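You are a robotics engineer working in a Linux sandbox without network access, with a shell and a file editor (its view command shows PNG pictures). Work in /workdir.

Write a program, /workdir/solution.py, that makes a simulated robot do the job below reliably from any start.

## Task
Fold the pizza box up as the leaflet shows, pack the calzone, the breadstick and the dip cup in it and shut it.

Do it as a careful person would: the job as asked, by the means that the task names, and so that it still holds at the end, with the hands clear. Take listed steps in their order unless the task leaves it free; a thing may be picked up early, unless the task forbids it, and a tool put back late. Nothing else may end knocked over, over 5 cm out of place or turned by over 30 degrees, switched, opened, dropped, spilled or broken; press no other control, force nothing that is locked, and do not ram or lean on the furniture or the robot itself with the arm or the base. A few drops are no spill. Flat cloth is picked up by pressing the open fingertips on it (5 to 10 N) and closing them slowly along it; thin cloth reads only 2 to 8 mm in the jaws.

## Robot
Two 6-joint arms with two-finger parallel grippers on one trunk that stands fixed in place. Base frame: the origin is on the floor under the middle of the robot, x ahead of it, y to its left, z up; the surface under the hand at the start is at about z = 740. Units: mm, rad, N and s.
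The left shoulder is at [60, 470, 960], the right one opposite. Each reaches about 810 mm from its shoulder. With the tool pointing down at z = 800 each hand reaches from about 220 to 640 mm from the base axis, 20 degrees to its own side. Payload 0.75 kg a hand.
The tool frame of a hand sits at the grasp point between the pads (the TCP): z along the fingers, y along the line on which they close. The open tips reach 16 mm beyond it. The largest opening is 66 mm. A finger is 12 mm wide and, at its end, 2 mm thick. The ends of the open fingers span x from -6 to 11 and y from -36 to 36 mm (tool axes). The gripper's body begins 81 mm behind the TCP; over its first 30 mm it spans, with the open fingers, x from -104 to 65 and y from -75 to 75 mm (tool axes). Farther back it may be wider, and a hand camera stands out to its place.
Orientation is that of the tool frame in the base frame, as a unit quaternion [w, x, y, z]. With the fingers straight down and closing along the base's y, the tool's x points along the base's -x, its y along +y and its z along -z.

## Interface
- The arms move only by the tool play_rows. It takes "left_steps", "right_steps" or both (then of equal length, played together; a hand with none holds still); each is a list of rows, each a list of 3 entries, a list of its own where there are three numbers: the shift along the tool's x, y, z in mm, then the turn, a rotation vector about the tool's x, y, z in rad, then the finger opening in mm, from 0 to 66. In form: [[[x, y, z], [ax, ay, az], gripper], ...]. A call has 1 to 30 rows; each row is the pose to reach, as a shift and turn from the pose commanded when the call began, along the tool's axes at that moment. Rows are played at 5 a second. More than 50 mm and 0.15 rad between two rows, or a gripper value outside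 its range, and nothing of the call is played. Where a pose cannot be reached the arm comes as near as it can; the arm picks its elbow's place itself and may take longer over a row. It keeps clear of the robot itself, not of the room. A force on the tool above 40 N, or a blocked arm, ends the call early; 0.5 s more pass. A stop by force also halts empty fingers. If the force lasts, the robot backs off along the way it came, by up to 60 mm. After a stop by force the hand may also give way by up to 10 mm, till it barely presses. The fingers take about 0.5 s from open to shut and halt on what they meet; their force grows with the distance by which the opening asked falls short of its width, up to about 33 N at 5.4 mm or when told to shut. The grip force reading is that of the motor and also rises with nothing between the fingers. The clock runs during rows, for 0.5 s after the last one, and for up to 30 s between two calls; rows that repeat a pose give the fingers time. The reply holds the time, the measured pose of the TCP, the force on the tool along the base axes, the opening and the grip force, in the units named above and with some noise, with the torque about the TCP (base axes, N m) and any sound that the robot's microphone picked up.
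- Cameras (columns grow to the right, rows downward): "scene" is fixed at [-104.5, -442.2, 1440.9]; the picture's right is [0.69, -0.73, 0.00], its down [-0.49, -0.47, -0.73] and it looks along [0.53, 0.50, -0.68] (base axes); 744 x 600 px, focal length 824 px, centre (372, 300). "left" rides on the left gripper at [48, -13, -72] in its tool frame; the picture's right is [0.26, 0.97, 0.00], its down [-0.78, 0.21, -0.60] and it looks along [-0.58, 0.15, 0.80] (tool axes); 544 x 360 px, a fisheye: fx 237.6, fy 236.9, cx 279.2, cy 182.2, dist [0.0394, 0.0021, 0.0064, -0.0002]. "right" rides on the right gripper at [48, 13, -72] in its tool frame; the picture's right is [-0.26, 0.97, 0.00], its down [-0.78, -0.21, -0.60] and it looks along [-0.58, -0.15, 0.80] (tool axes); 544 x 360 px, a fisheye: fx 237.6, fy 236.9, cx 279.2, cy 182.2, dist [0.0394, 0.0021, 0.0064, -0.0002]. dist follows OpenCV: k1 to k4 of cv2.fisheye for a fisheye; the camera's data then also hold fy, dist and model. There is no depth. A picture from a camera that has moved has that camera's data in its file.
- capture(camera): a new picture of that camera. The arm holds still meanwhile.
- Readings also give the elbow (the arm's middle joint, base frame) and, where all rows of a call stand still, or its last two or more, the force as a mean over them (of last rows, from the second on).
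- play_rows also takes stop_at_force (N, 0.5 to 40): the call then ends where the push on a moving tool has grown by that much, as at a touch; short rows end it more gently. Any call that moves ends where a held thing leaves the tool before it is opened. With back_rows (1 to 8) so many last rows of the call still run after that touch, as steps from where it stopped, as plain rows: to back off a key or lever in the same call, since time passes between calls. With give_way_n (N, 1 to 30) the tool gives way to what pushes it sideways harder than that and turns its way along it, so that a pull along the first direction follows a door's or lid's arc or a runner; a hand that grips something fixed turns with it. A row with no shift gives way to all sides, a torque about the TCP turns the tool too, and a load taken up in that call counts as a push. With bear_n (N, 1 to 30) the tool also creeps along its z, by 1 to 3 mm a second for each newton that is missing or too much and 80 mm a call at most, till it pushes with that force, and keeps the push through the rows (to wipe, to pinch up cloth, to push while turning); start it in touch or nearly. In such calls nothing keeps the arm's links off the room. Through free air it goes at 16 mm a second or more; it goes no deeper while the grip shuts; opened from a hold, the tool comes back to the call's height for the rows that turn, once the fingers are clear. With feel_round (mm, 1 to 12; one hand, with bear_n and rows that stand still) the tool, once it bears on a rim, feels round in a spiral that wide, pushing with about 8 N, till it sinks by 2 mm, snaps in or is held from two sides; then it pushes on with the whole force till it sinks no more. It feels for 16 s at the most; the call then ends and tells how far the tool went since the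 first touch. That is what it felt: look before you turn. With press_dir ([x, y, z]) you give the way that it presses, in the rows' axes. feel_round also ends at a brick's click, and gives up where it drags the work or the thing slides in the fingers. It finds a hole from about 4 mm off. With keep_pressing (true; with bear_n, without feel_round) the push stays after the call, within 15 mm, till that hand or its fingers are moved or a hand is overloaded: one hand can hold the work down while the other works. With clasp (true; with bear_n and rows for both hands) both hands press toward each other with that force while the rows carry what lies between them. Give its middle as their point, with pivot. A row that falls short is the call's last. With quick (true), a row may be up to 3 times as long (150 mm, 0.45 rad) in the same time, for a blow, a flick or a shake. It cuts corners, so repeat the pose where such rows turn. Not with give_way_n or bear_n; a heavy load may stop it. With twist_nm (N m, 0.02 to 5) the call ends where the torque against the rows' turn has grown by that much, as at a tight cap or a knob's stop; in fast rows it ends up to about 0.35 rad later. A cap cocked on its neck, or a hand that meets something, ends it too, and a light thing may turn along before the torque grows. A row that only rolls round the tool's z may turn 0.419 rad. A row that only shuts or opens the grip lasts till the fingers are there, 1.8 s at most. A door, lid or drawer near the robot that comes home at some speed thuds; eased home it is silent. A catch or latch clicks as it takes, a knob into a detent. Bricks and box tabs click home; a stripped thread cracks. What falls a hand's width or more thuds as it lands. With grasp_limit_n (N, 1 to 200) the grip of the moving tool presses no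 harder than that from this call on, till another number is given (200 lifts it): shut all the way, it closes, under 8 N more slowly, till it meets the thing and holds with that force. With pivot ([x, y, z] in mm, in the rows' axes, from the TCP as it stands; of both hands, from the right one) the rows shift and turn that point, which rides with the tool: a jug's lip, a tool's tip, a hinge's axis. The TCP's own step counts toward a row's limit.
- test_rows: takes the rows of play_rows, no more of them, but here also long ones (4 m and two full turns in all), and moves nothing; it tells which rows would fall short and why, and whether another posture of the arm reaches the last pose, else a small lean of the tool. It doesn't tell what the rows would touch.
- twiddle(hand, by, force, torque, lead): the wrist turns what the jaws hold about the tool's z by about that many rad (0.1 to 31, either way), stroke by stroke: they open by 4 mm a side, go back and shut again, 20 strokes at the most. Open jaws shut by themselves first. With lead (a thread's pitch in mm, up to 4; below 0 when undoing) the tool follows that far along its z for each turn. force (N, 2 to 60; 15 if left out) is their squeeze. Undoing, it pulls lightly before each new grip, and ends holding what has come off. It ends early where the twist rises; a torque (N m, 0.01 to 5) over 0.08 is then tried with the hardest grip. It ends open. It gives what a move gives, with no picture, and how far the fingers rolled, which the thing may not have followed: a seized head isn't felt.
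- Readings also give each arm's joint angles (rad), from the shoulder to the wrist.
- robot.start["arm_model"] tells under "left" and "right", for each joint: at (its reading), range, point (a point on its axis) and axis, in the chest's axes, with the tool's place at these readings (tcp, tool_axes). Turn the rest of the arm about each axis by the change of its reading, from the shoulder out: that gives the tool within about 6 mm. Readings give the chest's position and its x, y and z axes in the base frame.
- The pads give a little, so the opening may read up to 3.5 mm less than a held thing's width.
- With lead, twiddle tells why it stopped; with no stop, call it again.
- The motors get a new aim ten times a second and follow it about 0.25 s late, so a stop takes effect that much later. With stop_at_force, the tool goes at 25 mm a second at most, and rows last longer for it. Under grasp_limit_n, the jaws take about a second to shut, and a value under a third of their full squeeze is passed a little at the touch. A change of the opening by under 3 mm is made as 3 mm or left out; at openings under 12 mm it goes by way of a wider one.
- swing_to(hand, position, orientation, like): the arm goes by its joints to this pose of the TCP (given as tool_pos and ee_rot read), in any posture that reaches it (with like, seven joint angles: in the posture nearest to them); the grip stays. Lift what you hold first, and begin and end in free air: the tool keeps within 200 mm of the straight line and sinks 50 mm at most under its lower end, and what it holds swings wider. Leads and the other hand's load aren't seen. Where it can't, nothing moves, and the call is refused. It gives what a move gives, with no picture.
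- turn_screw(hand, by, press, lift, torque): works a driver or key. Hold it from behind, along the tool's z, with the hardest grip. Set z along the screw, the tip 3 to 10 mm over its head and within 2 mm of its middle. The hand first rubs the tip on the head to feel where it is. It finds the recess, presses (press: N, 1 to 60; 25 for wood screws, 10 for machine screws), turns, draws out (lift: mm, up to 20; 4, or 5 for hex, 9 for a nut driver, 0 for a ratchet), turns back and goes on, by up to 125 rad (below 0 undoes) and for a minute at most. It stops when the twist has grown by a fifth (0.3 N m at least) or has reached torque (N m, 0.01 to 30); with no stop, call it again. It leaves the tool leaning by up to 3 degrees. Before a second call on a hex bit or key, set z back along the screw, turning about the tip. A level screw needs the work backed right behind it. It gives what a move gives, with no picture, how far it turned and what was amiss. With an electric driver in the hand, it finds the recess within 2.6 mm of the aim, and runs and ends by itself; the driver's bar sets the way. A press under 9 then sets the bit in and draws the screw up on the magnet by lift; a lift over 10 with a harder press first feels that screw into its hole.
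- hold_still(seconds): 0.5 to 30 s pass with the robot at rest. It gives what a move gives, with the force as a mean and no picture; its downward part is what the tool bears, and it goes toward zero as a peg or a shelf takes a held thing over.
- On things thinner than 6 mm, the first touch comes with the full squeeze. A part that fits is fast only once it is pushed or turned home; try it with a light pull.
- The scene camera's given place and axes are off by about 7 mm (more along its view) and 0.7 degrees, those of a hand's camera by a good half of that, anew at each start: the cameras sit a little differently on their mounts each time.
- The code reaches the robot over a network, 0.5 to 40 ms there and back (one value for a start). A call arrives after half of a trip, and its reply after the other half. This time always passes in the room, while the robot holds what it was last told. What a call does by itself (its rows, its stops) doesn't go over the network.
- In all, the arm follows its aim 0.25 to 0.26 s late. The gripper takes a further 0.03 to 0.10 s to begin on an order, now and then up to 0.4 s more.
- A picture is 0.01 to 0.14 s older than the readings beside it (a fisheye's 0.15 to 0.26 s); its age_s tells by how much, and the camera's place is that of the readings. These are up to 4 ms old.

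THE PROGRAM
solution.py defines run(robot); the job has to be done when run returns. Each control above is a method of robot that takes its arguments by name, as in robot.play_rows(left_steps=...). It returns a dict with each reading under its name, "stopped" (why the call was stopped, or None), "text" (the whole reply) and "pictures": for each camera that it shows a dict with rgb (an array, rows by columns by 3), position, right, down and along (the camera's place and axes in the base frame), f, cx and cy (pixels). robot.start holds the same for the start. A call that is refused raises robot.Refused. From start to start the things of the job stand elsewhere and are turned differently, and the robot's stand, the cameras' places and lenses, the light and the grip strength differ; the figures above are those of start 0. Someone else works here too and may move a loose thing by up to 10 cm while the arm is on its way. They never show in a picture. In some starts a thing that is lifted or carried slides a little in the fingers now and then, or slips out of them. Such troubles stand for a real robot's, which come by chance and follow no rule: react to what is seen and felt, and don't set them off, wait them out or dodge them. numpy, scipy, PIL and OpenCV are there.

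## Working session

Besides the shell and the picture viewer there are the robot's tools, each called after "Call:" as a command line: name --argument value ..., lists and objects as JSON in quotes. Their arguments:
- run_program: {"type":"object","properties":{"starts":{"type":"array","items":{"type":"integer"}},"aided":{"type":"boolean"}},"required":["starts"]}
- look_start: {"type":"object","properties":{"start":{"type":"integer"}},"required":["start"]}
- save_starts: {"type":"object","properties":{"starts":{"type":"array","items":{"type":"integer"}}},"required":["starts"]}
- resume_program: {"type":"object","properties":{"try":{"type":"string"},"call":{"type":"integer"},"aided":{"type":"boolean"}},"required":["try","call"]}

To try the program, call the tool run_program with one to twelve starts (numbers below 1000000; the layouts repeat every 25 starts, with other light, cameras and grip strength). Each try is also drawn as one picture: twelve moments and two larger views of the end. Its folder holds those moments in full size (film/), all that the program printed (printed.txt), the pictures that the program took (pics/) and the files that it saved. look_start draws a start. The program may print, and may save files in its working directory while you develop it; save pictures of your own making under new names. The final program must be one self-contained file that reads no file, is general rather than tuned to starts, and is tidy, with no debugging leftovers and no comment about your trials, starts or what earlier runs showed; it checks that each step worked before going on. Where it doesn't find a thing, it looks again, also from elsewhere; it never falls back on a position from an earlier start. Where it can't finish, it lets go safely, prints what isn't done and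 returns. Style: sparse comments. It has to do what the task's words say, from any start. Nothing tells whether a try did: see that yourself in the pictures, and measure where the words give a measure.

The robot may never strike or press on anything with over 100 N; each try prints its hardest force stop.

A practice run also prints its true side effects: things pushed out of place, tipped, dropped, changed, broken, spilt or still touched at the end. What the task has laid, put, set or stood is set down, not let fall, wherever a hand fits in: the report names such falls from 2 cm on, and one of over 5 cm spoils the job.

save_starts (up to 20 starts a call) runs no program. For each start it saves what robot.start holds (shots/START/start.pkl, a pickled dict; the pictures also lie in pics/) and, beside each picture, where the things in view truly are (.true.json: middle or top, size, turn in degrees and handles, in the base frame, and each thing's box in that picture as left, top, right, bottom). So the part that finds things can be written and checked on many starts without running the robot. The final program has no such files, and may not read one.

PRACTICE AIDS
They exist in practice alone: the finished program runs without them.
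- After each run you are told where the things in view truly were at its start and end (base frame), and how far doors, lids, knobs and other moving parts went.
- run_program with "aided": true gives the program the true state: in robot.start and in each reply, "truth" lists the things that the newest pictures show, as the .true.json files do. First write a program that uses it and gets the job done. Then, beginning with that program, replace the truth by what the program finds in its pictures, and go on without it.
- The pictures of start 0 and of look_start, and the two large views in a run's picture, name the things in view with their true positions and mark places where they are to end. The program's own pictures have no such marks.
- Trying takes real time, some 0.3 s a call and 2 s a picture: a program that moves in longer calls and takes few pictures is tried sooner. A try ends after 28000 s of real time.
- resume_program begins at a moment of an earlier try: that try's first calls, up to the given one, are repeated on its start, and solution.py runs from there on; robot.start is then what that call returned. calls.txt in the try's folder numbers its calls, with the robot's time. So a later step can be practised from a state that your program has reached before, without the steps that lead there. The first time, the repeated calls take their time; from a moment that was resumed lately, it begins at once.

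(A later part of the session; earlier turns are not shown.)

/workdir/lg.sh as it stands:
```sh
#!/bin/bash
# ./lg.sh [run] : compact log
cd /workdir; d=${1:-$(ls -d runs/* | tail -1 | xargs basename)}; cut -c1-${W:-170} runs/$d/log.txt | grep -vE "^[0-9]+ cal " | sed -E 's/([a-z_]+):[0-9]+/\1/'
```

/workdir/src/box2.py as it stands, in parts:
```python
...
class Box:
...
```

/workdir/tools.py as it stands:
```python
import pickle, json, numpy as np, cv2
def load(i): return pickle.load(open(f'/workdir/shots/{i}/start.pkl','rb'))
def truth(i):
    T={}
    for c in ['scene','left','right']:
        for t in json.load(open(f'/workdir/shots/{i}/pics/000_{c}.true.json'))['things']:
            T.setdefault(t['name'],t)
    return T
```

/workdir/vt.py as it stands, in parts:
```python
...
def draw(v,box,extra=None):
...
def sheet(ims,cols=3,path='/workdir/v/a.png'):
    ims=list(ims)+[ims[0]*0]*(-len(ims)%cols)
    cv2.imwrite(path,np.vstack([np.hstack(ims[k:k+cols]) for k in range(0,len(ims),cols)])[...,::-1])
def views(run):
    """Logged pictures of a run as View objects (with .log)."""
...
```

```bash
cd /workdir && ./lg.sh 079_start1 | sed -n '76,400p' | grep -vE "level|take_card|glance" | cut -c1-150
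```

```text
  124 pinch L e[-2,-4,4] F[2,0,26] w41.7/13 @=376,211,0 fs=78
  125 pinch L e[-3,-4,2] F[-3,2,14] w46.4/2 fs=68
  126 pinch L e[-2,-4,0] F[-5,2,14] w65.5/0 @=376,212,0 fs=36
  127 pinch L e[-1,0,0] F[1,-1,-5] w65.5/0 @=377,212,1
129 inspect l 59/59 s0 d=[3,4] -0 fs=35/36
== fold the near side call 129 t 342
  132 hold R e[1,-1,0] F[-6,-10,4] w5.9/0 
  133 hold R e[2,1,3] F[1,1,22] w5.5/0 
  136 sweep L e[-1,0,0] F[1,-2,3] w0.0/6 
  137 sweep L e[0,5,-1] F[-10,7,24] w0.0/5 ns=143 nfe=-10 nbe=-10
  138 sweep L e[1,5,-1] F[-10,7,25] w0.0/5 ns=147 nfe=-22 nbe=-22
  139 sweep L e[0,5,-1] F[-8,5,27] w0.0/6 ns=150 nfe=-31 nbe=-31
  140 sweep L e[0,4,-1] F[-9,7,28] w0.0/5 ns=154 nfe=-44 nbe=-44
  141 sweep L e[1,5,-3] F[-6,3,21] w0.0/6 ns=161 nfe=-68 nbe=-68
  142 sweep L e[0,5,0] F[-10,7,33] w0.0/6 ns=163 nfe=-78 nbe=-79
  STOP sweep stopped in row 3 (left hand): the force on the tool passed its limit at 40 N (the readings are from after the  [-0. -0.  8.] [1. 0. 0.]
  146 sweep R e[2,1,3] F[3,4,22] w5.9/1 @=378,211,1 ns=158 nfe=-68 nbe=-68
  146 sweep L e[0,-1,2] F[-1,0,0] w0.0/0 
!! Again a move was cut short
  147 back_off L e[0,0,1] F[-1,2,-2] w13.7/0 ns=157 nfe=-65 nbe=-65
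  148 back_off L e[-2,-1,0] F[1,0,-6] w14.0/0 ns=94 nfe=-40 nbe=-40
  149 back_off R e[1,-1,2] F[6,9,-6] w19.9/0 
  150 back_off R e[-1,0,0] F[7,9,-5] w19.9/0 
152 inspect l 118/119 s0 d=[3,3] -0 ns=95/94 nfe=-40/-40 nbe=-40/-40
== fold the far side call 152 t 407
  155 hold R e[-1,0,1] F[-5,-9,4] w5.5/0 
  156 hold R e[0,1,2] F[-1,-5,25] w5.5/0 
  159 sweep L e[1,0,0] F[0,0,3] w0.0/22 
  160 sweep L e[-1,-1,-4] F[14,-7,10] w0.0/22 @=373,212,2 fs=141 ffe=-8 fbe=-8
  161 sweep L e[0,-1,-1] F[11,-3,22] w0.0/22 fs=145 ffe=-18 fbe=-18
  162 sweep L e[1,-1,0] F[9,-2,27] w0.0/23 fs=149 ffe=-27 fbe=-27
  163 sweep L e[1,-1,0] F[10,-4,27] w0.0/23 fs=151 ffe=-35 fbe=-36
  164 sweep L e[1,-1,0] F[8,-3,26] w0.0/22 fs=154 ffe=-47 fbe=-47
  165 sweep L e[-1,-1,-2] F[10,-4,26] w0.0/22 fs=161 ffe=-69 fbe=-69
  166 sweep L e[0,-1,1] F[7,-3,34] w0.0/22 fs=163 ffe=-78 fbe=-78
  167 sweep L e[1,2,0] F[2,-1,-6] w0.0/22 fs=94 ffe=-39 fbe=-39
169 inspect l 146/150 s1 d=[2,4] 1 fs=95/94 ffe=-39/-39 fbe=-40/-39
###### 2 the ears call 169
== fold the near back ear call 169 t 453
175 inspect l 88/91 s0 d=[3,3] 0 
  178 turn_ear L e[-1,0,0] F[1,0,3] w25.7/0 
  181 turn_ear L e[0,0,1] F[6,-4,-5] w2.0/29 @=373,213,2 tilt1 fr=1 ba=-1 ns=90 nbe=86
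  182 turn_ear L e[-1,0,0] F[0,-1,-5] w16.0/0 @=373,213,2 fr=0 ba=0 nbe=84
184 inspect l 110/111 s0 d=[3,4] 0 nbe=87/84
== fold the far back ear call 184 t 523
  188 turn_ear L e[0,0,0] F[1,-1,2] w25.7/0 
  191 turn_ear L e[-1,-1,-1] F[9,-5,-5] w2.0/21 fs=89 fbe=85
  192 turn_ear L e[0,1,-1] F[0,0,-7] w16.0/0 fbe=84
194 inspect l 91/92 s0 d=[2,4] 0 fbe=87/84
== fold the near front ear call 194 t 564
  195 let_go R e[1,1,0] F[8,10,-5] w5.5/0 
  198 hold R e[-1,-1,1] F[-8,-8,4] w5.5/0 
  199 hold R e[0,0,1] F[4,3,22] w3.1/0 @=373,214,2
203 inspect l 89/91 s0 d=[4,2] 0 
  205 turn_ear L e[0,0,-1] F[0,-1,3] w25.7/0 
  208 turn_ear L e[-2,-1,-1] F[-6,6,1] w2.0/28 @=371,214,3 fr=-2 to=1 in=1 nfe=85
  209 turn_ear L e[0,-2,-1] F[1,-1,-5] w16.0/0 to=0 nfe=83
211 inspect l 124/131 s1 d=[4,5] -0 nfe=84/83
== fold the far front ear call 211 t 612
  214 turn_ear L e[-1,0,1] F[2,-2,4] w25.7/0 
  217 turn_ear L e[5,1,3] F[0,2,1] w2.7/29 @=374,216,1 tilt2 fr=-10 to=3 in=5 ba=2 fs=89 ffe=88
  218 turn_ear L e[-1,0,0] F[1,-1,-5] w16.0/0 @=374,216,1 fr=0 to=0 in=0 ba=0 ffe=82
220 inspect l 100/101 s1 d=[3,4] 1 ffe=82/82
###### 3 the front wall call 220
== fold the front call 220 t 643
  221 let_go R e[1,0,2] F[9,9,-5] w5.5/0 
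  224 take_wall L e[0,0,1] F[1,0,3] w23.8/0 
  228 raise_front R e[0,-1,-1] F[-5,-6,5] w0.0/20 @=374,217,1
  229 raise_front L e[0,1,0] F[0,-1,-7] w2.0/29 @=372,217,1 tilt8 ns=82
  230 raise_front R e[8,-8,-2] F[-5,-10,4] w0.0/20 @=373,221,3 tilt8
  231 raise_front L e[-1,1,0] F[-1,2,18] w2.0/29 R e[6,-4,-2] F[7,8,-8] w0.0/21 @=373,217,1 tilt1 fr=11 to=6 in=5 ns=91
  232 raise_front R e[1,-1,0] F[-8,-16,1] w0.0/20 @=373,221,2 fr=82 to=19 in=6 ns=90 nfe=89 fs=86 ffe=89
  233 raise_front R e[0,-1,0] F[0,2,-5] w0.0/20 fr=38 to=11 in=1 nfe=86 ffe=82
  234 raise_front L e[-1,0,0] F[1,-1,-6] w24.2/0 fr=37
236 inspect l 147/151 s1 d=[5,2] 1 fr=39/37 to=6/11 in=4/1
###### 4 the inner wall call 236
== crease the wall's top call 236 t 674
  239 crease_top R e[-1,1,0] F[-7,-7,4] w0.0/20 
  243 hold L e[0,0,1] F[-4,3,3] w6.2/0 
  244 hold L e[1,-2,1] F[-1,-1,25] w6.2/0 @=373,222,2 fr=0 to=34 in=14 nfe=83
  245 crease_top R e[-1,1,0] F[8,9,-8] w0.0/20 to=53 in=1
  246 let_go L e[-1,0,0] F[7,-4,-5] w6.2/0 fr=12
  247 crease_top R e[2,0,1] F[4,4,-5] w0.0/21 
250 inspect l 134/137 s0 d=[4,5] 0 fr=10/12 to=51/53
== roll the inner wall over call 250 t 700
== drag to [385. 100.] call 250
!! Stuck the right arm finds no way to slide the box
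== drag to [385. 100.] call 250
  255 drag L e[0,0,1] F[-4,1,4] w6.6/0 
  256 drag L e[2,-1,1] F[-3,1,17] w6.6/1 @=374,222,2
  257 drag L e[2,1,1] F[-5,10,16] w6.6/0 @=379,103,2 fr=16 to=52 fbe=83
  258 drag L e[0,1,0] F[1,0,-6] w6.6/0 
260 inspect l 88/93 s0 d=[4,3] 0 
  265 hold L e[1,0,1] F[-5,3,4] w6.2/0 
  266 hold L e[1,0,0] F[1,0,23] w3.9/0 
  270 roll R e[4,-4,0] F[-6,-10,7] w42.5/1 fr=85 to=87 in=35 nfe=89 fs=90 ffe=89
  271 roll R e[1,-4,-5] F[-5,-10,7] w31.2/6 fr=88 to=97 in=50 nfe=90 ffe=90
  272 roll R e[2,-5,-2] F[-8,-18,7] w26.9/8 fr=90 to=95 in=65
  STOP roll stopped in row 4 (left hand): the force on the tool passed its limit at 40 N (the readings are from after the  [-1.  1.  3.] [ 6. 14.  3.]
  276 roll L e[4,4,-1] F[3,-1,16] w2.7/0 @=383,106,3 to=70 in=110
  276 roll R e[0,0,0] F[8,15,-1] w9.4/29 
!! Again a move was cut short
  277 back_off R e[0,-1,1] F[1,2,-4] w23.4/0 in=109
  278 back_off R e[0,1,-2] F[-1,-3,2] w23.4/0 in=108
  279 back_off L e[0,-4,5] F[1,-1,-1] w16.0/0 @=383,107,3
  280 back_off L e[0,-1,0] F[6,-2,-5] w16.4/0 
282 inspect r 114/119 s0 d=[-1,1] -0 fr=91/90 to=43/70 in=20/108
== lock the inner wall call 282 t 782
  285 press_front R e[-1,0,1] F[2,3,4] w30.0/0 
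  286 press_front R e[0,1,3] F[5,8,31] w29.6/0 @=384,108,3
  287 press R e[0,0,0] F[2,3,-4] w30.0/0 
289 inspect r 147/148 s0 d=[3,2] 0 to=90/70 in=90/108
== lock the inner wall call 289 t 796
  292 press_front R e[-1,1,-1] F[2,3,3] w30.0/0 
  293 press_front R e[0,2,3] F[1,3,32] w29.6/0 @=384,109,3
  294 press R e[-2,-1,0] F[1,1,-6] w30.0/0 @=385,109,3
296 inspect r 150/152 s0 d=[2,3] 0 to=90/70 in=90/108
== lock the inner wall call 296 t 813
  299 press_front R e[1,-1,1] F[-11,-13,2] w30.0/0 
  300 press_front R e[2,1,3] F[9,10,31] w29.6/0 @=385,110,3 in=107
  301 press R e[0,-1,-1] F[1,1,-4] w30.0/0 in=108
303 inspect r 151/151 s0 d=[3,2] 0 to=90/70 in=90/108
== lock the inner wall call 303 t 833
  306 press_front R e[0,0,0] F[1,3,3] w30.0/0 
  307 press_front R e[1,0,3] F[-8,-12,26] w29.6/0 @=385,110,3 tilt1 in=107 ba=-1
  308 press R e[0,0,0] F[0,0,-5] w30.0/0 @=385,110,3 ba=0
310 inspect r 149/149 s0 d=[2,2] 0 to=90/70 in=90/107
== lock the inner wall call 310 t 849
  313 press_front R e[0,-2,-1] F[0,-1,3] w30.0/0 
  314 press_front R e[1,0,3] F[0,0,31] w29.6/0 to=71
  315 press R e[0,0,-2] F[1,2,-5] w30.0/0 @=385,111,3 to=70
317 inspect r 149/149 s0 d=[3,2] 0 to=90/70 in=90/107
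STUCK could not lock the inner wall
```

```bash
cd /workdir && ./lg.sh 079_start6 | awk '/^######/||/^==/||/^!!/||/STOP/||/inspect/||/food/||/ODD/' | cut -c1-150 | sed -n '1,200p' | awk 'NR>3' | head -120; echo; ./lg.sh 079_start6 | sed -n '/###### 8/,$p'
```

```text
45 inspect l 91/91 s0 d=[2,3] 0 
== fold the near side call 45 t 120
67 inspect l 62/62 s0 d=[1,4] 1 ns=52/40
== fold the far side call 67 t 180
88 inspect l 58/58 s0 d=[-2,4] 1 fs=40/38
== fold the near side call 88 t 239
105 inspect l 108/109 s0 d=[2,3] 1 ns=96/94 nfe=-40/-40 nbe=-41/-40
== fold the far side call 105 t 301
118 inspect l 135/140 s1 d=[0,3] 1 fs=95/94 ffe=-39/-38 fbe=-39/-38
###### 2 the ears call 118
== fold the near back ear call 118 t 352
128 inspect l 81/81 s0 d=[2,3] 1 nbe=89/84
== fold the far back ear call 128 t 413
138 inspect l 80/80 s0 d=[0,4] 1 fbe=87/83
== fold the near front ear call 138 t 458
152 inspect l 112/127 s1 d=[1,4] 1 nfe=84/84
== fold the far front ear call 152 t 505
166 inspect l 115/116 s0 d=[0,3] 1 ffe=83/83
###### 3 the front wall call 166
== fold the front call 166 t 553
182 inspect l 185/188 s1 d=[1,3] 0 fr=37/36 to=8/12 in=5/2
###### 4 the inner wall call 182
== crease the wall's top call 182 t 590
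196 inspect l 52/56 s1 d=[1,4] -0 fr=12/12 to=43/48
== roll the inner wall over call 196 t 624
== drag to [385. 110.] call 196
!! Stuck the right arm finds no way to slide the box
== drag to [385. 110.] call 196
205 inspect l 61/78 s0 d=[3,3] 1 ns=82/90
205 inspect l 62/78 s0 d=[3,3] 1 ns=83/90
208 inspect l 100/115 s1 d=[2,4] 1 
213 inspect l 111/119 s0 d=[4,5] 1 
  ODD {'heard': 'click, click'}
== lock the inner wall call 227 t 698
234 inspect r 107/107 s0 d=[1,1] 0 
###### 5 the wings and the flap call 234
== fold the near wing call 234 t 709
260 inspect l 92/92 s0 d=[3,3] 1 nw=65/65
== fold the far wing call 260 t 772
285 inspect l 53/53 s0 d=[1,3] 1 fw=60/59
== fold the flap call 285 t 837
  STOP pinch stopped in row 1 (left hand): the force on the tool passed its limit at 41 N (the readings are from after the  [-1. -0.  4.] [ 1. -0. -0.
!! Again a move was cut short
312 inspect l 2/64 s28 d=[5,100] -3 fl=42/54
312 inspect l 36/36 s0 d=[2,3] 1 fl=54/54
315 inspect l 12/138 s22 d=[-1,99] 0 fl=42/54
315 inspect l 77/95 s0 d=[3,3] 1 fl=55/54
== fold the near wing call 315 t 909
326 inspect l 61/61 s1 d=[4,2] 1 nw=91/90
== fold the far wing call 326 t 938
330 inspect l 62/68 s0 d=[4,1] 1 
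336 inspect l 66/66 s0 d=[4,2] 1 fw=86/85
== fold the far wing call 336 t 977
340 inspect l 57/65 s0 d=[3,1] 1 
346 inspect l 67/67 s0 d=[4,3] 1 fw=89/89
###### 6 the back wall call 346
== fold the back call 346 t 1014
357 inspect l 63/66 s0 d=[3,2] 1 ba=9/11 li=0/-2
== fold the back call 357 t 1061
371 inspect l 93/97 s1 d=[4,3] 1 ba=35/35 li=10/12
###### 7 packing the food call 371
== drag to [385. 100.] call 371
382 inspect l 56/58 s0 d=[2,2] 2 ba=32/20
385 food bre d=[3.1, -1.8, 0.0] h=1 m0.01
387 food
389 food dip d=[2.4, 1.3, 0.0] h=82 m0.02 cal d=[3.3, -1.6, 0.0] h=-0 m0.06
== pack the dip cup call 389 t 1173
391 food dip d=[0.6, 2.2, 0.0] h=81 m0.03
401 food dip d=[1.6, 0.8, 0.0] h=62 m0.02 cal d=[4.1, 5.5, 0.0] h=1 m0.10
403 food cal d=[5.1, 0.5, 0.0] h=0 m0.05 bre d=[4.7, 2.0, 0.0] h=1 m0.02
== pack the calzone call 403 t 1207
405 food cal d=[5.2, 1.7, 0.0] h=0 m0.05
414 food dip d=[2.1, 0.6, 0.0] h=61 m0.02
416 food dip d=[0.7, -0.7, 0.0] h=-39 m0.16 cal d=[2.4, 1.7, 0.0] h=2 m0.08
418 food bre d=[5.2, 1.5, 0.0] h=1 m0.03
== pack the breadstick call 418 t 1234
420 food bre d=[5.0, 1.7, 0.0] h=1 m0.02
429 food dip d=[1.6, 0.9, 0.0] h=77 m0.03 cal d=[3.6, 5.1, 0.0] h=4 m0.13
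431 food dip d=[2.0, 0.1, 0.0] h=-25 m0.11 cal d=[3.8, 2.9, 0.0] h=2 m0.11 bre d=[0.8, 2.6, 0.0] h=-0 m0.04
###### 8 shutting the lid call 431
433 inspect l 128/129 s6 d=[3,2] 1 
== shut the lid call 433 t 1261
458 inspect r 158/191 s13 d=[3,0] 1 ba=88/88 li=80/92 fl=107/87
== shut the lid call 458 t 1350
463 inspect r 128/142 s12 d=[2,0] 1 li=77/92 fl=107/87
  STOP shut stopped in row 17 (left hand): the force on the tool passed its limit at 49 N (the readings are from after the [-2.  2.  3.] [-3. -4.  4.]
!! Again a move was cut short
479 inspect r 36/153 s27 d=[3,-120] 1 ba=71/84 li=31/69 fl=99/65
479 inspect r 125/219 s2 d=[18,-44] 0 ba=98/84 li=70/69 fl=95/65
482 inspect r 13/133 s28 d=[0,-132] -4 ba=69/84 li=-1/69 fl=107/65
482 inspect r 86/171 s2 d=[-14,-18] 0 ba=81/84 li=73/69 fl=102/65
484 inspect r 53/135 s27 d=[4,-136] 3 ba=70/84 li=-12/69 fl=107/65
484 inspect r 182/270 s6 d=[-1,-44] 2 ba=82/84 li=62/69 fl=104/65
486 inspect r 32/193 s26 d=[13,-125] 2 ba=65/84 li=13/68 fl=107/65
486 inspect r 90/149 s3 d=[14,-33] -89 ba=62/84 li=77/68 fl=107/65

###### 8 shutting the lid call 431
433 inspect l 128/129 s6 d=[3,2] 1 
== shut the lid call 433 t 1261
435 glance r 33/38 s7 d=[2,-1] 0 
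  436 press_front R e[0,-1,1] F[-5,-6,2] w29.8/0 
  437 press_front R e[0,-1,-3] F[0,-1,12] w29.8/0 fr=90
  441 shut L e[1,3,0] F[-6,6,7] w66.0/0 ba=90 li=60 nbe=90 fbe=90
  442 shut R e[0,0,0] F[7,6,-5] w29.8/0 @=387,87,0 fr=89 li=61 fs=89 cal=[354,57,754,-89,0] bre=[428,89,753,-89,0] dip=[360,139,756,10,0]
  444 shut R e[1,0,0] F[-6,-6,2] w0.0/26 L e[0,-4,-1] F[1,2,2] w66.0/0 @=385,82,-1 cal=[352,52,754,-89,0] bre=[426,84,753,-89,0] dip=[359,134,756,10,0]
  445 shut R e[3,-2,0] F[-6,-9,5] w0.0/26 L e[0,-3,0] F[0,4,7] w66.0/1 @=386,81,0 ba=87 li=68 fl=80 nbe=89 fbe=89 cal=[354,51,754,-88,0] bre=[428,84,753,-88,0] dip=[
  446 shut R e[9,-5,3] F[-6,-12,4] w0.0/26 L e[1,-2,0] F[-1,5,8] w66.0/1 @=388,80,0 ba=84 li=69 fl=102 cal=[355,51,754,-88,0] bre=[429,84,753,-88,0] dip=[360,133,756
  447 shut R e[4,-2,3] F[2,-3,5] w0.0/26 L e[2,-2,3] F[-1,5,10] w66.0/0 ba=85 li=71 fl=111
  448 shut R e[2,0,3] F[2,-3,2] w0.0/26 L e[2,-2,2] F[-2,3,6] w66.0/0 @=387,81,0 ba=86 li=76 fl=116 bre=[428,84,753,-88,0] dip=[360,133,756,10,0]
  449 shut R e[1,1,3] F[1,-1,4] w0.0/25 L e[1,-2,2] F[-2,4,9] w66.0/1 @=387,82,0 li=80 cal=[354,52,754,-88,0] bre=[428,85,753,-88,0] dip=[360,134,756,10,0]
  450 shut L e[1,-2,4] F[-1,3,13] w66.0/0 
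  451 shut R e[0,1,1] F[7,6,-6] w0.0/26 @=386,82,0 ba=87 li=86 fl=91 cal=[353,53,754,-88,0] bre=[427,85,753,-88,0] dip=[359,135,755,10,0]
  452 shut L e[-1,-1,-2] F[2,-1,6] w66.0/0 @=386,83,0 li=89 fl=90 bre=[427,86,753,-88,0]
  453 shut R e[-3,0,1] F[-6,-6,3] w0.0/26 
  454 shut R e[-3,-1,-2] F[0,0,4] w0.0/26 ba=88 li=92 fl=88 dip=[359,135,756,10,0]
  455 shut L e[2,1,0] F[0,-2,-6] w66.0/0 fl=87
  456 shut R e[0,1,1] F[7,6,-4] w0.0/26 nw=89
458 inspect r 158/191 s13 d=[3,0] 1 ba=88/88 li=80/92 fl=107/87
== shut the lid call 458 t 1350
460 glance r 23/79 s10 d=[7,2] 1 li=81/92 fl=107/87
463 inspect r 128/142 s12 d=[2,0] 1 li=77/92 fl=107/87
  466 press_front R e[0,-1,1] F[-4,-4,4] w29.8/0 
  467 press_front R e[0,-2,-3] F[-5,-3,12] w29.8/0 fr=90
  STOP shut stopped in row 17 (left hand): the force on the tool passed its limit at 49 N (the readings are from after the [-2.  2.  3.] [-3. -4.  4.]
  472 shut R e[0,-2,-3] F[-1,0,7] w29.8/0 @=389,80,-1 to=92 ba=90 nbe=90 fbe=90 cal=[356,50,754,-89,0] bre=[430,82,753,-89,0] dip=[363,133,756,10,0]
  472 shut L e[0,0,0] F[-4,5,4] w66.0/0 
!! Again a move was cut short
  473 back_off L e[0,0,0] F[-5,5,4] w66.0/0 
  474 back_off L e[-1,0,-1] F[8,-3,-5] w66.0/0 @=388,215,-1 tilt40 fr=89 to=90 ba=85 li=71 fl=65 ns=90 nbe=89 fs=90 fbe=89 cal=[355,177,784,-88,40] bre=[429,183,789,
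  475 back_off R e[-1,-1,-2] F[0,-2,3] w43.7/0 fr=90 bre=[443,182,788,-109,41] dip=[399,162,775,-65,39]
  476 back_off R e[-1,0,0] F[7,6,-3] w43.7/0 @=387,215,-1 tilt40 li=70 bre=[443,182,788,-108,40]
479 inspect r 36/153 s27 d=[3,-120] 1 ba=71/84 li=31/69 fl=99/65
479 inspect r 125/219 s2 d=[18,-44] 0 ba=98/84 li=70/69 fl=95/65
482 inspect r 13/133 s28 d=[0,-132] -4 ba=69/84 li=-1/69 fl=107/65
482 inspect r 86/171 s2 d=[-14,-18] 0 ba=81/84 li=73/69 fl=102/65
484 inspect r 53/135 s27 d=[4,-136] 3 ba=70/84 li=-12/69 fl=107/65
484 inspect r 182/270 s6 d=[-1,-44] 2 ba=82/84 li=62/69 fl=104/65
486 inspect r 32/193 s26 d=[13,-125] 2 ba=65/84 li=13/68 fl=107/65
486 inspect r 90/149 s3 d=[14,-33] -89 ba=62/84 li=77/68 fl=107/65
STUCK the box is not recognised
```

View /workdir/runs/079_start6/film.png

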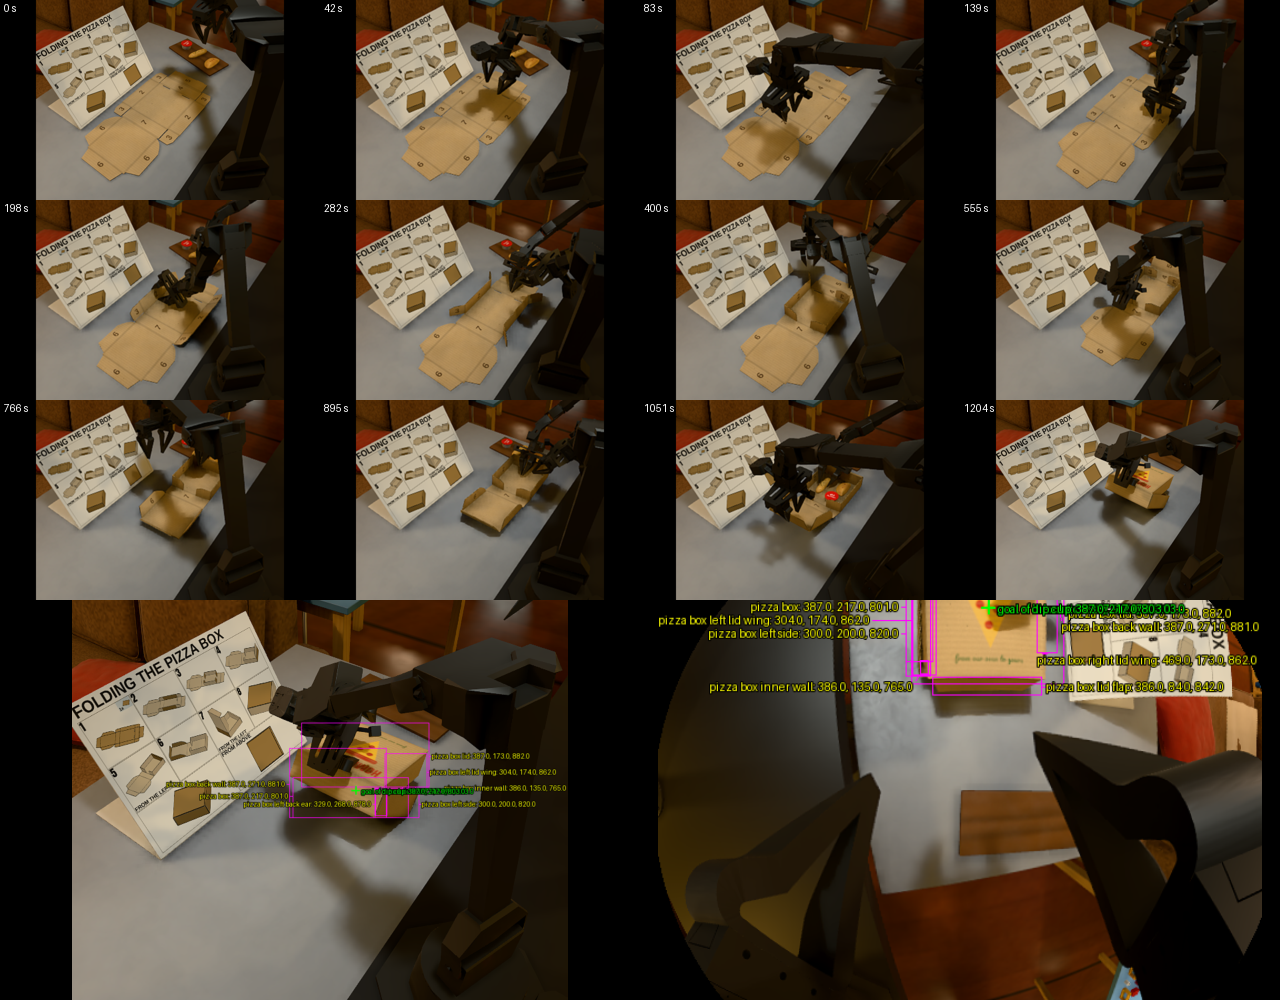

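```bash
cd /workdir && ./lg.sh 079_start6 | grep -E "ser=" | cut -c1-200; grep -n "ser=" runs/079_start6/log.txt | cut -c1-60,150-260; ./lg.sh 079_start6 | sed -n '/fold the flap call 285/,/fold the near wing call 315/p' | tail -18; ./lg.sh 079_start6 | sed -n '/###### 7/,/pack the dip cup/p'; echo ------14; ./lg.sh 079_start14 | sed -n '/fold the near side/,/fold the far side/p' | head -28;  ./lg.sh 079_start14 | sed -n '/###### 5/,$p'
```

```text
  310 back_off L e[0,2,-1] F[1,1,-7] w40.6/30 @=389,13,1 tilt14 ba=-2 li=-4 fl=56 cal=[404,-149,761,-90,0] bre=[488,-160,760,-103,0] dip=[567,-170,762,-87,0] ser=[48
  318 hold R e[0,1,2] F[-7,-10,3] w5.0/0 @=389,14,1 ba=0 li=0 fl=54 cal=[404,-150,761,-90,0] bre=[488,-161,760,-103,0] ser=[488,-161,745,-97,0]
262:  310 back_off:1461 L e[0,2,-1] F[1,1,-7] w40.6/30 @=3897,-170,762,-87,0] ser=[488,-160,745,-97,0]
269:  318 hold:1013 R e[0,1,2] F[-7,-10,3] w5.0/0 @=389,14,1,0]
  298 pinch L e[-1,3,0] F[4,-2,14] w40.6/0 fl=30
  299 pinch L e[-2,2,0] F[3,1,6] w59.0/0 @=386,105,1 fl=28
  300 pinch L e[-3,-3,0] F[-2,4,12] w35.3/12 @=386,103,2
  301 pinch L e[-2,0,3] F[-10,8,32] w33.6/12 @=386,102,2 fl=82
  302 pinch L e[-2,-1,1] F[3,-6,13] w38.9/4 fl=72
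  303 pinch L e[-2,-1,0] F[2,-1,8] w59.3/0 fl=40
  304 pinch L e[-1,-7,0] F[1,2,20] w22.8/2 @=387,103,2 fl=55
  305 pinch L e[-2,1,2] F[-10,11,32] w21.1/19 @=387,104,2 fl=106
  STOP pinch stopped in row 1 (left hand): the force on the tool passed its limit at 41 N (the readings are from after the  [-1. -0.  4.] [ 1. -0. -0.]
  308 pinch L e[0,0,0] F[-1,1,-2] w26.6/12 fl=98
!! Again a move was cut short
  309 back_off L e[1,3,5] F[-2,2,6] w39.1/0 @=389,103,2 fl=72
  310 back_off L e[0,2,-1] F[1,1,-7] w40.6/30 @=389,13,1 tilt14 ba=-2 li=-4 fl=56 cal=[404,-149,761,-90,0] bre=[488,-160,760,-103,0] dip=[567,-170,762,-87,0] ser=[48
312 inspect l 2/64 s28 d=[5,100] -3 fl=42/54
312 inspect l 36/36 s0 d=[2,3] 1 fl=54/54
315 inspect l 12/138 s22 d=[-1,99] 0 fl=42/54
315 inspect l 77/95 s0 d=[3,3] 1 fl=55/54
== fold the near wing call 315 t 909
###### 7 packing the food call 371
== drag to [385. 100.] call 371
  372 let_go R e[-1,1,2] F[6,7,-5] w5.0/0 
376 glance l 8/14 s0 d=[2,3] 1 
  377 drag R e[0,1,0] F[-5,-6,4] w5.0/0 L e[-1,0,1] F[2,-1,3] w5.5/0 
  378 drag R e[1,3,2] F[4,5,11] w4.6/0 L e[-2,1,0] F[-1,2,18] w5.3/0 li=10
  379 drag R e[2,-4,-1] F[-4,-12,15] w5.0/0 L e[0,2,-1] F[4,-8,10] w4.3/0 @=387,88,0 ba=21 li=8 nbe=84 fs=90 fbe=82
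  380 drag R e[0,1,-1] F[0,1,-6] w5.0/0 L e[2,0,0] F[1,0,-6] w5.5/0 @=387,89,0 ba=20
382 inspect l 56/58 s0 d=[2,2] 2 ba=32/20
385 food bre d=[3.1, -1.8, 0.0] h=1 m0.01
387 food
389 food dip d=[2.4, 1.3, 0.0] h=82 m0.02 cal d=[3.3, -1.6, 0.0] h=-0 m0.06
== pack the dip cup call 389 t 1173
------14
== fold the near side call 45 t 124
47 glance l 66/66 s0 d=[5,2] 0 
  48 level L e[-1,-1,0] F[0,0,3] w66.0/0 
  49 level L e[-2,1,1] F[-2,1,28] w65.3/0 
  50 level L e[-2,0,0] F[0,-2,15] w65.6/0 
  51 pinch L e[-1,0,0] F[-8,4,22] w54.7/7 @=389,208,-3
  52 pinch L e[-3,0,1] F[-14,7,27] w53.0/12 @=390,208,-3 ns=29
  53 pinch L e[-1,0,0] F[2,-1,15] w55.8/0 @=391,208,-3 ns=9
  54 pinch L e[-1,0,0] F[2,-3,13] w65.6/0 
  55 pinch L e[0,0,0] F[-9,4,23] w53.7/9 @=390,208,-3
  56 pinch L e[-4,-1,1] F[-14,6,26] w46.6/13 @=392,207,-3 ns=64
  57 pinch L e[-2,-1,0] F[6,-4,11] w49.0/0 @=393,207,-3 ns=29
  58 pinch L e[-2,-1,0] F[1,-4,10] w65.6/0 @=394,207,-3
  STOP pinch stopped in row 2 (left hand): the force on the tool passed its limit at 40 N (the readings are from after the  [ 3. -2.  1.] [1. 2. 1.]
  61 pinch L e[1,-1,0] F[-3,4,1] w61.2/0 @=393,207,-3
!! Again a move was cut short
  62 back_off L e[0,0,0] F[-5,5,2] w66.0/0 
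  63 back_off L e[2,-1,1] F[1,0,-5] w66.0/0 
  64 back_off R e[0,0,1] F[-1,-2,0] w20.4/0 
  65 back_off R e[1,2,2] F[8,10,-2] w20.4/0 
67 inspect l 88/88 s0 d=[6,0] -0 ns=29/29
== fold the far side call 67 t 172
== fold the near side call 88 t 233
90 glance r 54/55 s0 d=[7,1] 0 
  91 hold R e[-1,-1,0] F[-5,-10,5] w6.8/0 
  92 hold R e[0,0,0] F[-3,-5,24] w6.8/0 @=383,210,-4
94 glance l 26/26 s0 d=[8,1] 0 
  95 sweep L e[0,1,0] F[1,-2,3] w0.0/26 
###### 5 the wings and the flap call 251
== fold the near wing call 251 t 752
253 glance l 155/160 s0 d=[6,2] 0 
  254 level L e[0,1,-1] F[3,-1,4] w60.2/0 
  255 level L e[1,1,2] F[1,0,21] w59.8/0 
  256 level L e[0,1,0] F[5,-2,9] w60.5/0 
  257 pinch L e[-1,1,0] F[-8,2,20] w50.0/8 
  258 pinch L e[0,1,0] F[-11,2,21] w47.9/12 nw=31
  259 pinch L e[1,1,0] F[7,-3,10] w51.3/0 @=382,102,-3 nw=10
  260 pinch L e[0,0,0] F[7,-3,6] w60.2/1 
  261 pinch L e[-1,0,0] F[-10,2,23] w48.3/8 @=381,102,-3
  262 pinch L e[-3,1,1] F[-15,2,28] w40.8/9 nw=70
  263 pinch L e[-3,1,0] F[5,-2,13] w42.8/0 nw=33
  264 pinch L e[-4,0,0] F[-2,-2,16] w59.2/0 
  265 pinch L e[4,0,0] F[-5,1,18] w32.6/6 @=383,102,-3 nw=43
  266 pinch L e[5,2,-7] F[-9,1,8] w4.1/18 @=383,104,-3 nw=130
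  267 pinch L e[-2,3,1] F[-12,5,19] w10.2/14 @=384,104,-3 nw=126
  STOP pinch stopped in row 3 (left hand): the force on the tool passed its limit at 46 N (the readings are from after the  [-6.  2.  3.] [ -2. -12.  -2.]
  270 pinch L e[1,0,-1] F[1,0,1] w47.9/0 @=383,104,-3 tilt2 nw=68
!! Again a move was cut short
  271 back_off L e[-1,0,3] F[-4,2,11] w60.2/0 @=385,103,-3
  272 back_off L e[0,0,-1] F[-11,1,1] w62.2/0 @=483,101,-2 tilt12 ba=-3 li=-6
276 inspect l 1/90 s21 d=[190,122] 62 nw=31/68
276 inspect l 1/91 s21 d=[190,122] 62 nw=31/68
278 inspect l 0/94 s22 d=[229,89] 70 nw=31/68
278 inspect l 19/73 s0 d=[296,-92] 91 nw=31/68
280 inspect l 1/127 s30 d=[241,2] 66 nw=31/68
280 inspect l 6/177 s10 d=[261,-142] 86 nw=30/68
282 inspect l 0/108 s61 d=[261,153] 96 nw=31/68
282 inspect l 17/141 s7 d=[98,8] 31 nw=31/68
STUCK the box is not recognised
```

```bash
cd /workdir && ./lg.sh 079_start15 | grep -vE "level|take_card" | cut -c1-150
```

```text
###### 0 finding the box call 0
left [-1.7, -0.1, 0.4, -1.6, 0.5, -3.0] [2.6, 4.8, 1.6] [-0.3, -0.1, -0.1]
right [1.6, 0.6, -1.4, -2.7, -1.7, -7.1] [-2.4, -2.6, 1.9] [-0.2, 0.1, 0.0]
edge 184.0
###### 1 the side walls call 36
== drag to [385. 215.] call 36
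40 glance l 49/49 s0 d=[4,13] 1 
  41 drag R e[0,0,0] F[-10,-10,4] w6.2/0 L e[-1,1,1] F[-6,1,5] w6.0/0 
  42 drag R e[1,0,1] F[6,5,13] w6.2/0 L e[0,2,0] F[-3,1,16] w6.0/0 
  ODD {'right hand out of reach, approached as far as the arm can': "row 23 (row 23: the arm would meet the robot's body; short by 6.0 mm and 0.0 rad)
  45 drag R e[-3,2,1] F[2,2,-1] w6.2/0 L e[0,0,0] F[-4,2,5] w6.0/0 @=411,214,37
!! Again a move was cut short
  46 back_off L e[0,0,0] F[3,-1,4] w20.2/0 @=412,214,37
  47 back_off L e[0,0,-1] F[7,-2,-6] w20.2/0 @=411,214,37
  48 back_off R e[0,0,1] F[5,9,-8] w20.2/0 
  49 back_off R e[0,0,0] F[4,6,-5] w20.2/0 
51 inspect l 65/65 s0 d=[8,10] 1 
== drag to [385. 215.] call 51
55 glance l 39/39 s0 d=[4,9] 1 
  56 drag R e[1,-1,0] F[2,2,3] w6.5/0 L e[-2,1,0] F[-4,0,5] w5.5/0 
  57 drag R e[2,0,1] F[-5,-7,15] w6.2/0 L e[-1,1,0] F[-5,2,19] w3.6/0 @=412,214,37
  STOP drag stopped in row 18 (right hand): the force on the tool passed its limit at 40 N (the readings are from after th [5. 2. 2.] [-4. -5.  1.]
  60 drag R e[1,1,0] F[5,7,-5] w6.5/0 L e[0,0,0] F[2,1,1] w4.8/0 @=406,208,10
!! Again a move was cut short
  61 back_off L e[0,-4,4] F[-4,-1,12] w17.0/0 
  62 back_off L e[-1,-1,1] F[0,0,-6] w18.7/0 @=405,209,11
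  63 back_off R e[0,1,0] F[7,10,-5] w20.4/0 @=406,209,11
  64 back_off R e[-1,1,1] F[6,9,-4] w20.4/0 
67 inspect l 13/103 s7 d=[25,17] 13 
67 inspect l 102/102 s0 d=[8,10] 1 
== drag to [385. 215.] call 67
71 glance l 55/55 s0 d=[3,9] 0 
  72 drag R e[1,0,0] F[-4,-7,4] w6.7/0 L e[-1,1,-1] F[-4,-2,4] w5.3/0 
  73 drag R e[1,0,1] F[-2,-4,16] w6.7/0 L e[0,1,1] F[-4,-2,18] w5.0/0 
  74 drag R e[3,-2,0] F[10,3,8] w7.4/2 L e[3,3,1] F[-9,0,14] w5.3/0 @=396,209,3
  75 drag R e[1,-2,-1] F[4,6,-6] w6.7/0 L e[0,-1,-1] F[6,2,-6] w5.3/0 @=396,208,3
78 inspect l 101/101 s0 d=[5,10] 1 
== drag to [385. 215.] call 78
82 glance l 56/56 s0 d=[2,10] 1 
  83 drag R e[0,-1,1] F[-6,-7,4] w6.7/0 L e[-2,0,0] F[-4,-1,4] w6.0/0 
  84 drag R e[1,0,1] F[0,-2,15] w6.7/0 L e[0,0,0] F[-4,0,18] w6.0/0 
  85 drag R e[3,-2,1] F[10,3,9] w6.7/0 L e[-1,0,1] F[0,7,15] w6.0/0 @=391,206,2
  86 drag R e[1,-2,-1] F[5,6,-6] w6.7/0 L e[-1,1,-2] F[6,1,-6] w6.0/0 
89 inspect l 89/90 s0 d=[7,11] 1 
== fold the near side call 89 t 239
92 glance l 57/57 s0 d=[6,9] 0 
  97 pinch L e[-2,0,0] F[-8,0,22] w58.6/5 
  98 pinch L e[3,1,-2] F[-6,2,13] w44.2/0 ns=4
  99 pinch L e[-3,1,0] F[-5,5,16] w46.8/0 @=390,207,2
  100 pinch L e[-1,0,0] F[2,-4,11] w65.8/0 @=392,207,2
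  101 pinch L e[-2,1,0] F[-10,6,22] w57.6/8 @=392,206,2
  102 pinch L e[-4,0,0] F[-16,6,25] w47.0/13 @=396,207,2 ns=58
  103 pinch L e[-4,0,-1] F[0,1,18] w47.8/0 ns=26
  104 pinch L e[-3,-1,0] F[2,-5,12] w65.5/0 @=397,206,2
  105 pinch L e[-1,1,0] F[-7,2,24] w43.4/13 
  106 pinch L e[-4,1,3] F[-16,8,30] w41.5/11 ns=79
  107 pinch L e[-2,0,1] F[4,-2,12] w46.6/5 @=398,206,2 ns=70
  108 pinch L e[0,-1,0] F[5,-6,9] w65.8/0 @=400,205,2 ns=37 nw=1 fbe=1
  109 pinch L e[0,1,1] F[-1,1,-7] w65.5/0 
112 inspect l 61/61 s0 d=[6,10] 0 ns=33/37
== fold the far side call 112 t 301
114 glance l 43/43 s0 d=[5,11] 0 
  119 pinch L e[-1,1,0] F[12,-3,15] w55.9/7 @=399,205,2
  120 pinch L e[-7,0,-3] F[1,0,17] w34.3/0 @=396,205,2 fs=5
  121 pinch L e[1,0,1] F[5,-4,11] w37.2/0 
  122 pinch L e[-1,1,0] F[-7,3,16] w66.0/0 @=394,206,2
  123 pinch L e[-3,1,0] F[3,2,16] w52.1/7 @=395,206,2
  124 pinch L e[-1,-1,2] F[4,0,24] w47.3/12 @=393,206,2 fs=59
  125 pinch L e[-3,-1,0] F[0,0,8] w49.2/0 @=392,206,2 fs=26
  126 pinch L e[-2,0,0] F[-5,2,16] w65.8/0 @=392,207,1 fs=24
  127 pinch L e[-7,1,0] F[9,-3,16] w43.4/13 @=389,207,2
  128 pinch L e[-4,-2,3] F[-4,6,33] w41.8/12 fs=78
  129 pinch L e[-5,-2,1] F[-8,3,16] w46.6/3 fs=68
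  130 pinch L e[-3,-4,0] F[-6,2,15] w66.0/0 @=390,208,1 ns=36 fs=37
  131 pinch L e[-1,0,-1] F[0,-1,-5] w66.0/0 @=391,208,1
133 inspect l 60/60 s0 d=[7,10] 0 fs=34/37
== fold the near side call 133 t 357
135 glance r 58/59 s0 d=[2,9] 0 
  136 hold R e[0,-1,-1] F[-8,-10,4] w5.5/0 
  137 hold R e[0,-1,1] F[1,-2,24] w5.5/0 
139 glance l 23/23 s0 d=[8,9] 1 
  140 sweep L e[-1,0,0] F[0,-1,4] w0.0/0 
  141 sweep L e[-2,3,-4] F[-8,3,18] w0.0/0 ns=141 nfe=-7 nbe=-6
  142 sweep L e[-2,3,-3] F[-9,1,22] w0.0/0 ns=145 nfe=-17 nbe=-17
  143 sweep L e[-3,4,-2] F[-11,6,27] w0.0/0 ns=148 nfe=-26 nbe=-26
  144 sweep L e[-3,4,-1] F[-11,4,30] w0.0/0 ns=151 nfe=-34 nbe=-35
  145 sweep L e[-3,4,-2] F[-10,5,29] w0.0/0 ns=155 nfe=-48 nbe=-48
  146 sweep L e[-2,4,-4] F[-6,4,24] w0.0/0 ns=161 nfe=-70 nbe=-70
  147 sweep L e[-3,4,0] F[-11,6,35] w0.0/0 ns=163 nfe=-78 nbe=-78
  STOP sweep stopped in row 3 (left hand): the force on the tool passed its limit at 40 N (the readings are from after the  [-1. -0. 11.] [-2. -2.  3.
  151 sweep R e[1,0,1] F[-1,1,22] w5.5/0 ns=160 nfe=-73 nbe=-74
  151 sweep L e[0,0,1] F[1,-2,5] w0.0/0 
!! Again a move was cut short
  152 back_off L e[-4,-3,2] F[4,-6,-1] w13.4/0 @=393,208,0 ns=158 nfe=-68 nbe=-69
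  153 back_off L e[-1,0,-1] F[1,-1,-6] w13.9/0 ns=95 nfe=-40 nbe=-40
  154 back_off R e[0,0,2] F[3,5,-6] w19.4/0 
  155 back_off R e[0,2,1] F[7,8,-4] w19.4/0 
157 inspect l 80/95 s2 d=[7,7] 1 ns=-26/95 nfe=-27/-40 nbe=6/-40
== fold the near side call 157 t 419
159 glance r 29/64 s2 d=[1,8] 1 ns=-25/95 nfe=-27/-40 nbe=6/-40
162 inspect r 54/73 s13 d=[2,7] 1 ns=-26/95 nfe=-27/-40 nbe=6/-40
162 inspect r 54/73 s13 d=[2,7] 1 ns=-26/95 nfe=-27/-40 nbe=6/-40
164 inspect r 57/92 s5 d=[1,8] 1 ns=-26/95 nfe=-27/-40 nbe=6/-40
164 inspect r 57/93 s5 d=[1,8] 1 ns=-26/95 nfe=-27/-40 nbe=6/-40
166 inspect r 69/102 s12 d=[5,7] 1 ns=-26/95 nfe=-27/-40 nbe=6/-40
166 inspect r 22/84 s9 d=[41,11] 9 ns=-26/95 nfe=-27/-40 nbe=6/-40
168 inspect r 58/98 s12 d=[1,7] 1 ns=-26/95 nfe=-27/-40 nbe=6/-40
168 inspect r 58/98 s12 d=[1,7] 1 ns=-26/95 nfe=-27/-40 nbe=6/-40
!! Stuck the box is not recognised
== drag to [385. 215.] call 168
172 glance l 30/59 s2 d=[2,9] 1 ns=-26/95 nfe=-27/-40 nbe=6/-40
175 inspect l 86/91 s3 d=[7,10] 1 ns=-26/95 nfe=-27/-40 nbe=6/-40
  178 drag R e[-1,0,1] F[-8,-9,6] w6.2/0 L e[-1,0,0] F[-6,-1,5] w6.5/0 
  179 drag R e[0,1,1] F[-8,-11,18] w6.0/0 L e[-1,0,0] F[-6,-2,18] w6.5/0 
  180 drag R e[2,0,1] F[12,7,10] w6.5/1 L e[1,0,1] F[12,3,12] w6.5/0 @=383,206,0
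  181 drag R e[2,1,0] F[7,8,-5] w6.2/0 L e[-1,0,-1] F[5,1,-6] w6.5/0 @=382,206,0
184 inspect l 83/88 s4 d=[8,10] 0 ns=-26/95 nfe=-27/-40 nbe=5/-40
== drag to [385. 215.] call 184
188 glance l 30/55 s2 d=[2,8] -0 ns=-26/95 nfe=-27/-40 nbe=5/-40
191 inspect l 84/88 s3 d=[6,10] 0 ns=-27/95 nfe=-27/-40 nbe=5/-40
  194 drag R e[-1,0,1] F[-8,-9,5] w6.2/0 L e[-1,-1,0] F[-5,-2,4] w6.7/0 
  195 drag R e[0,2,1] F[3,2,12] w6.0/0 L e[0,-1,1] F[-3,0,18] w6.5/0 
  196 drag R e[-3,1,1] F[12,9,8] w6.5/1 L e[0,-1,1] F[11,5,13] w6.5/0 @=379,205,-1
  197 drag R e[-1,1,1] F[7,9,-6] w6.2/0 L e[-1,-1,0] F[6,2,-5] w6.7/0 
200 inspect l 81/86 s4 d=[6,10] 1 ns=-27/95 nfe=-27/-40 nbe=5/-40
202 inspect l 62/82 s1 d=[5,8] 1 ns=-18/95 nfe=-33/-40 nbe=32/-40
202 inspect l 60/74 s1 d=[5,8] 1 ns=-18/95 nfe=-33/-40 nbe=-37/-40
== fold the near side call 202 t 516
204 glance r 35/73 s2 d=[2,8] -0 ns=-18/95 nfe=-33/-40
207 inspect r 91/99 s5 d=[2,6] 0 ns=-18/95 nfe=-33/-40
  209 hold R e[0,0,0] F[-6,-9,4] w6.5/0 
  210 hold R e[1,1,1] F[3,5,21] w6.5/0 
212 glance l 33/43 s1 d=[5,8] 0 ns=-18/95 nfe=-33/-40
  213 sweep L e[1,0,0] F[2,-2,4] w0.0/20 ns=84
!! Stuck the left arm cannot reach [615. 220. 761.]
STUCK the left arm cannot reach [312. 223. 761.]
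```

```bash
cd /workdir && grep -h "out of reach" runs/079_start15/log.txt | cut -c1-300; sed -n '41,46p' runs/079_start15/calls.txt | cut -c1-200; python3 - <<'E'
from vt import *
ims=[]
for run,calls in (("079_start6",(458,463)),("079_start15",(112,157,162))):
    for v in views(run):
        if v.log['call'] in calls:
            b=Box(v.box.place,v.true.angles)
            ims.append(draw(v,b,f"{run[4:]} {v.log['call']}"))
            ims.append(cv2.cvtColor(((v.vote+1)*127).astype(np.uint8),cv2.COLOR_GRAY2RGB))
sheet([ims[i] for i in (0,2,4,1,3,5,6,8)]+[ims[7]],3)
E
```

```text
  ODD {'right hand out of reach, approached as far as the arm can': "row 23 (row 23: the arm would meet the robot's body; short by 6.0 mm and 0.0 rad)"}
41 126.0 s play_rows
42 127.5 s play_rows
43 132.6 s play_rows
44 133.4 s swing_to
45 134.2 s swing_to
46 135.3 s play_rows
```

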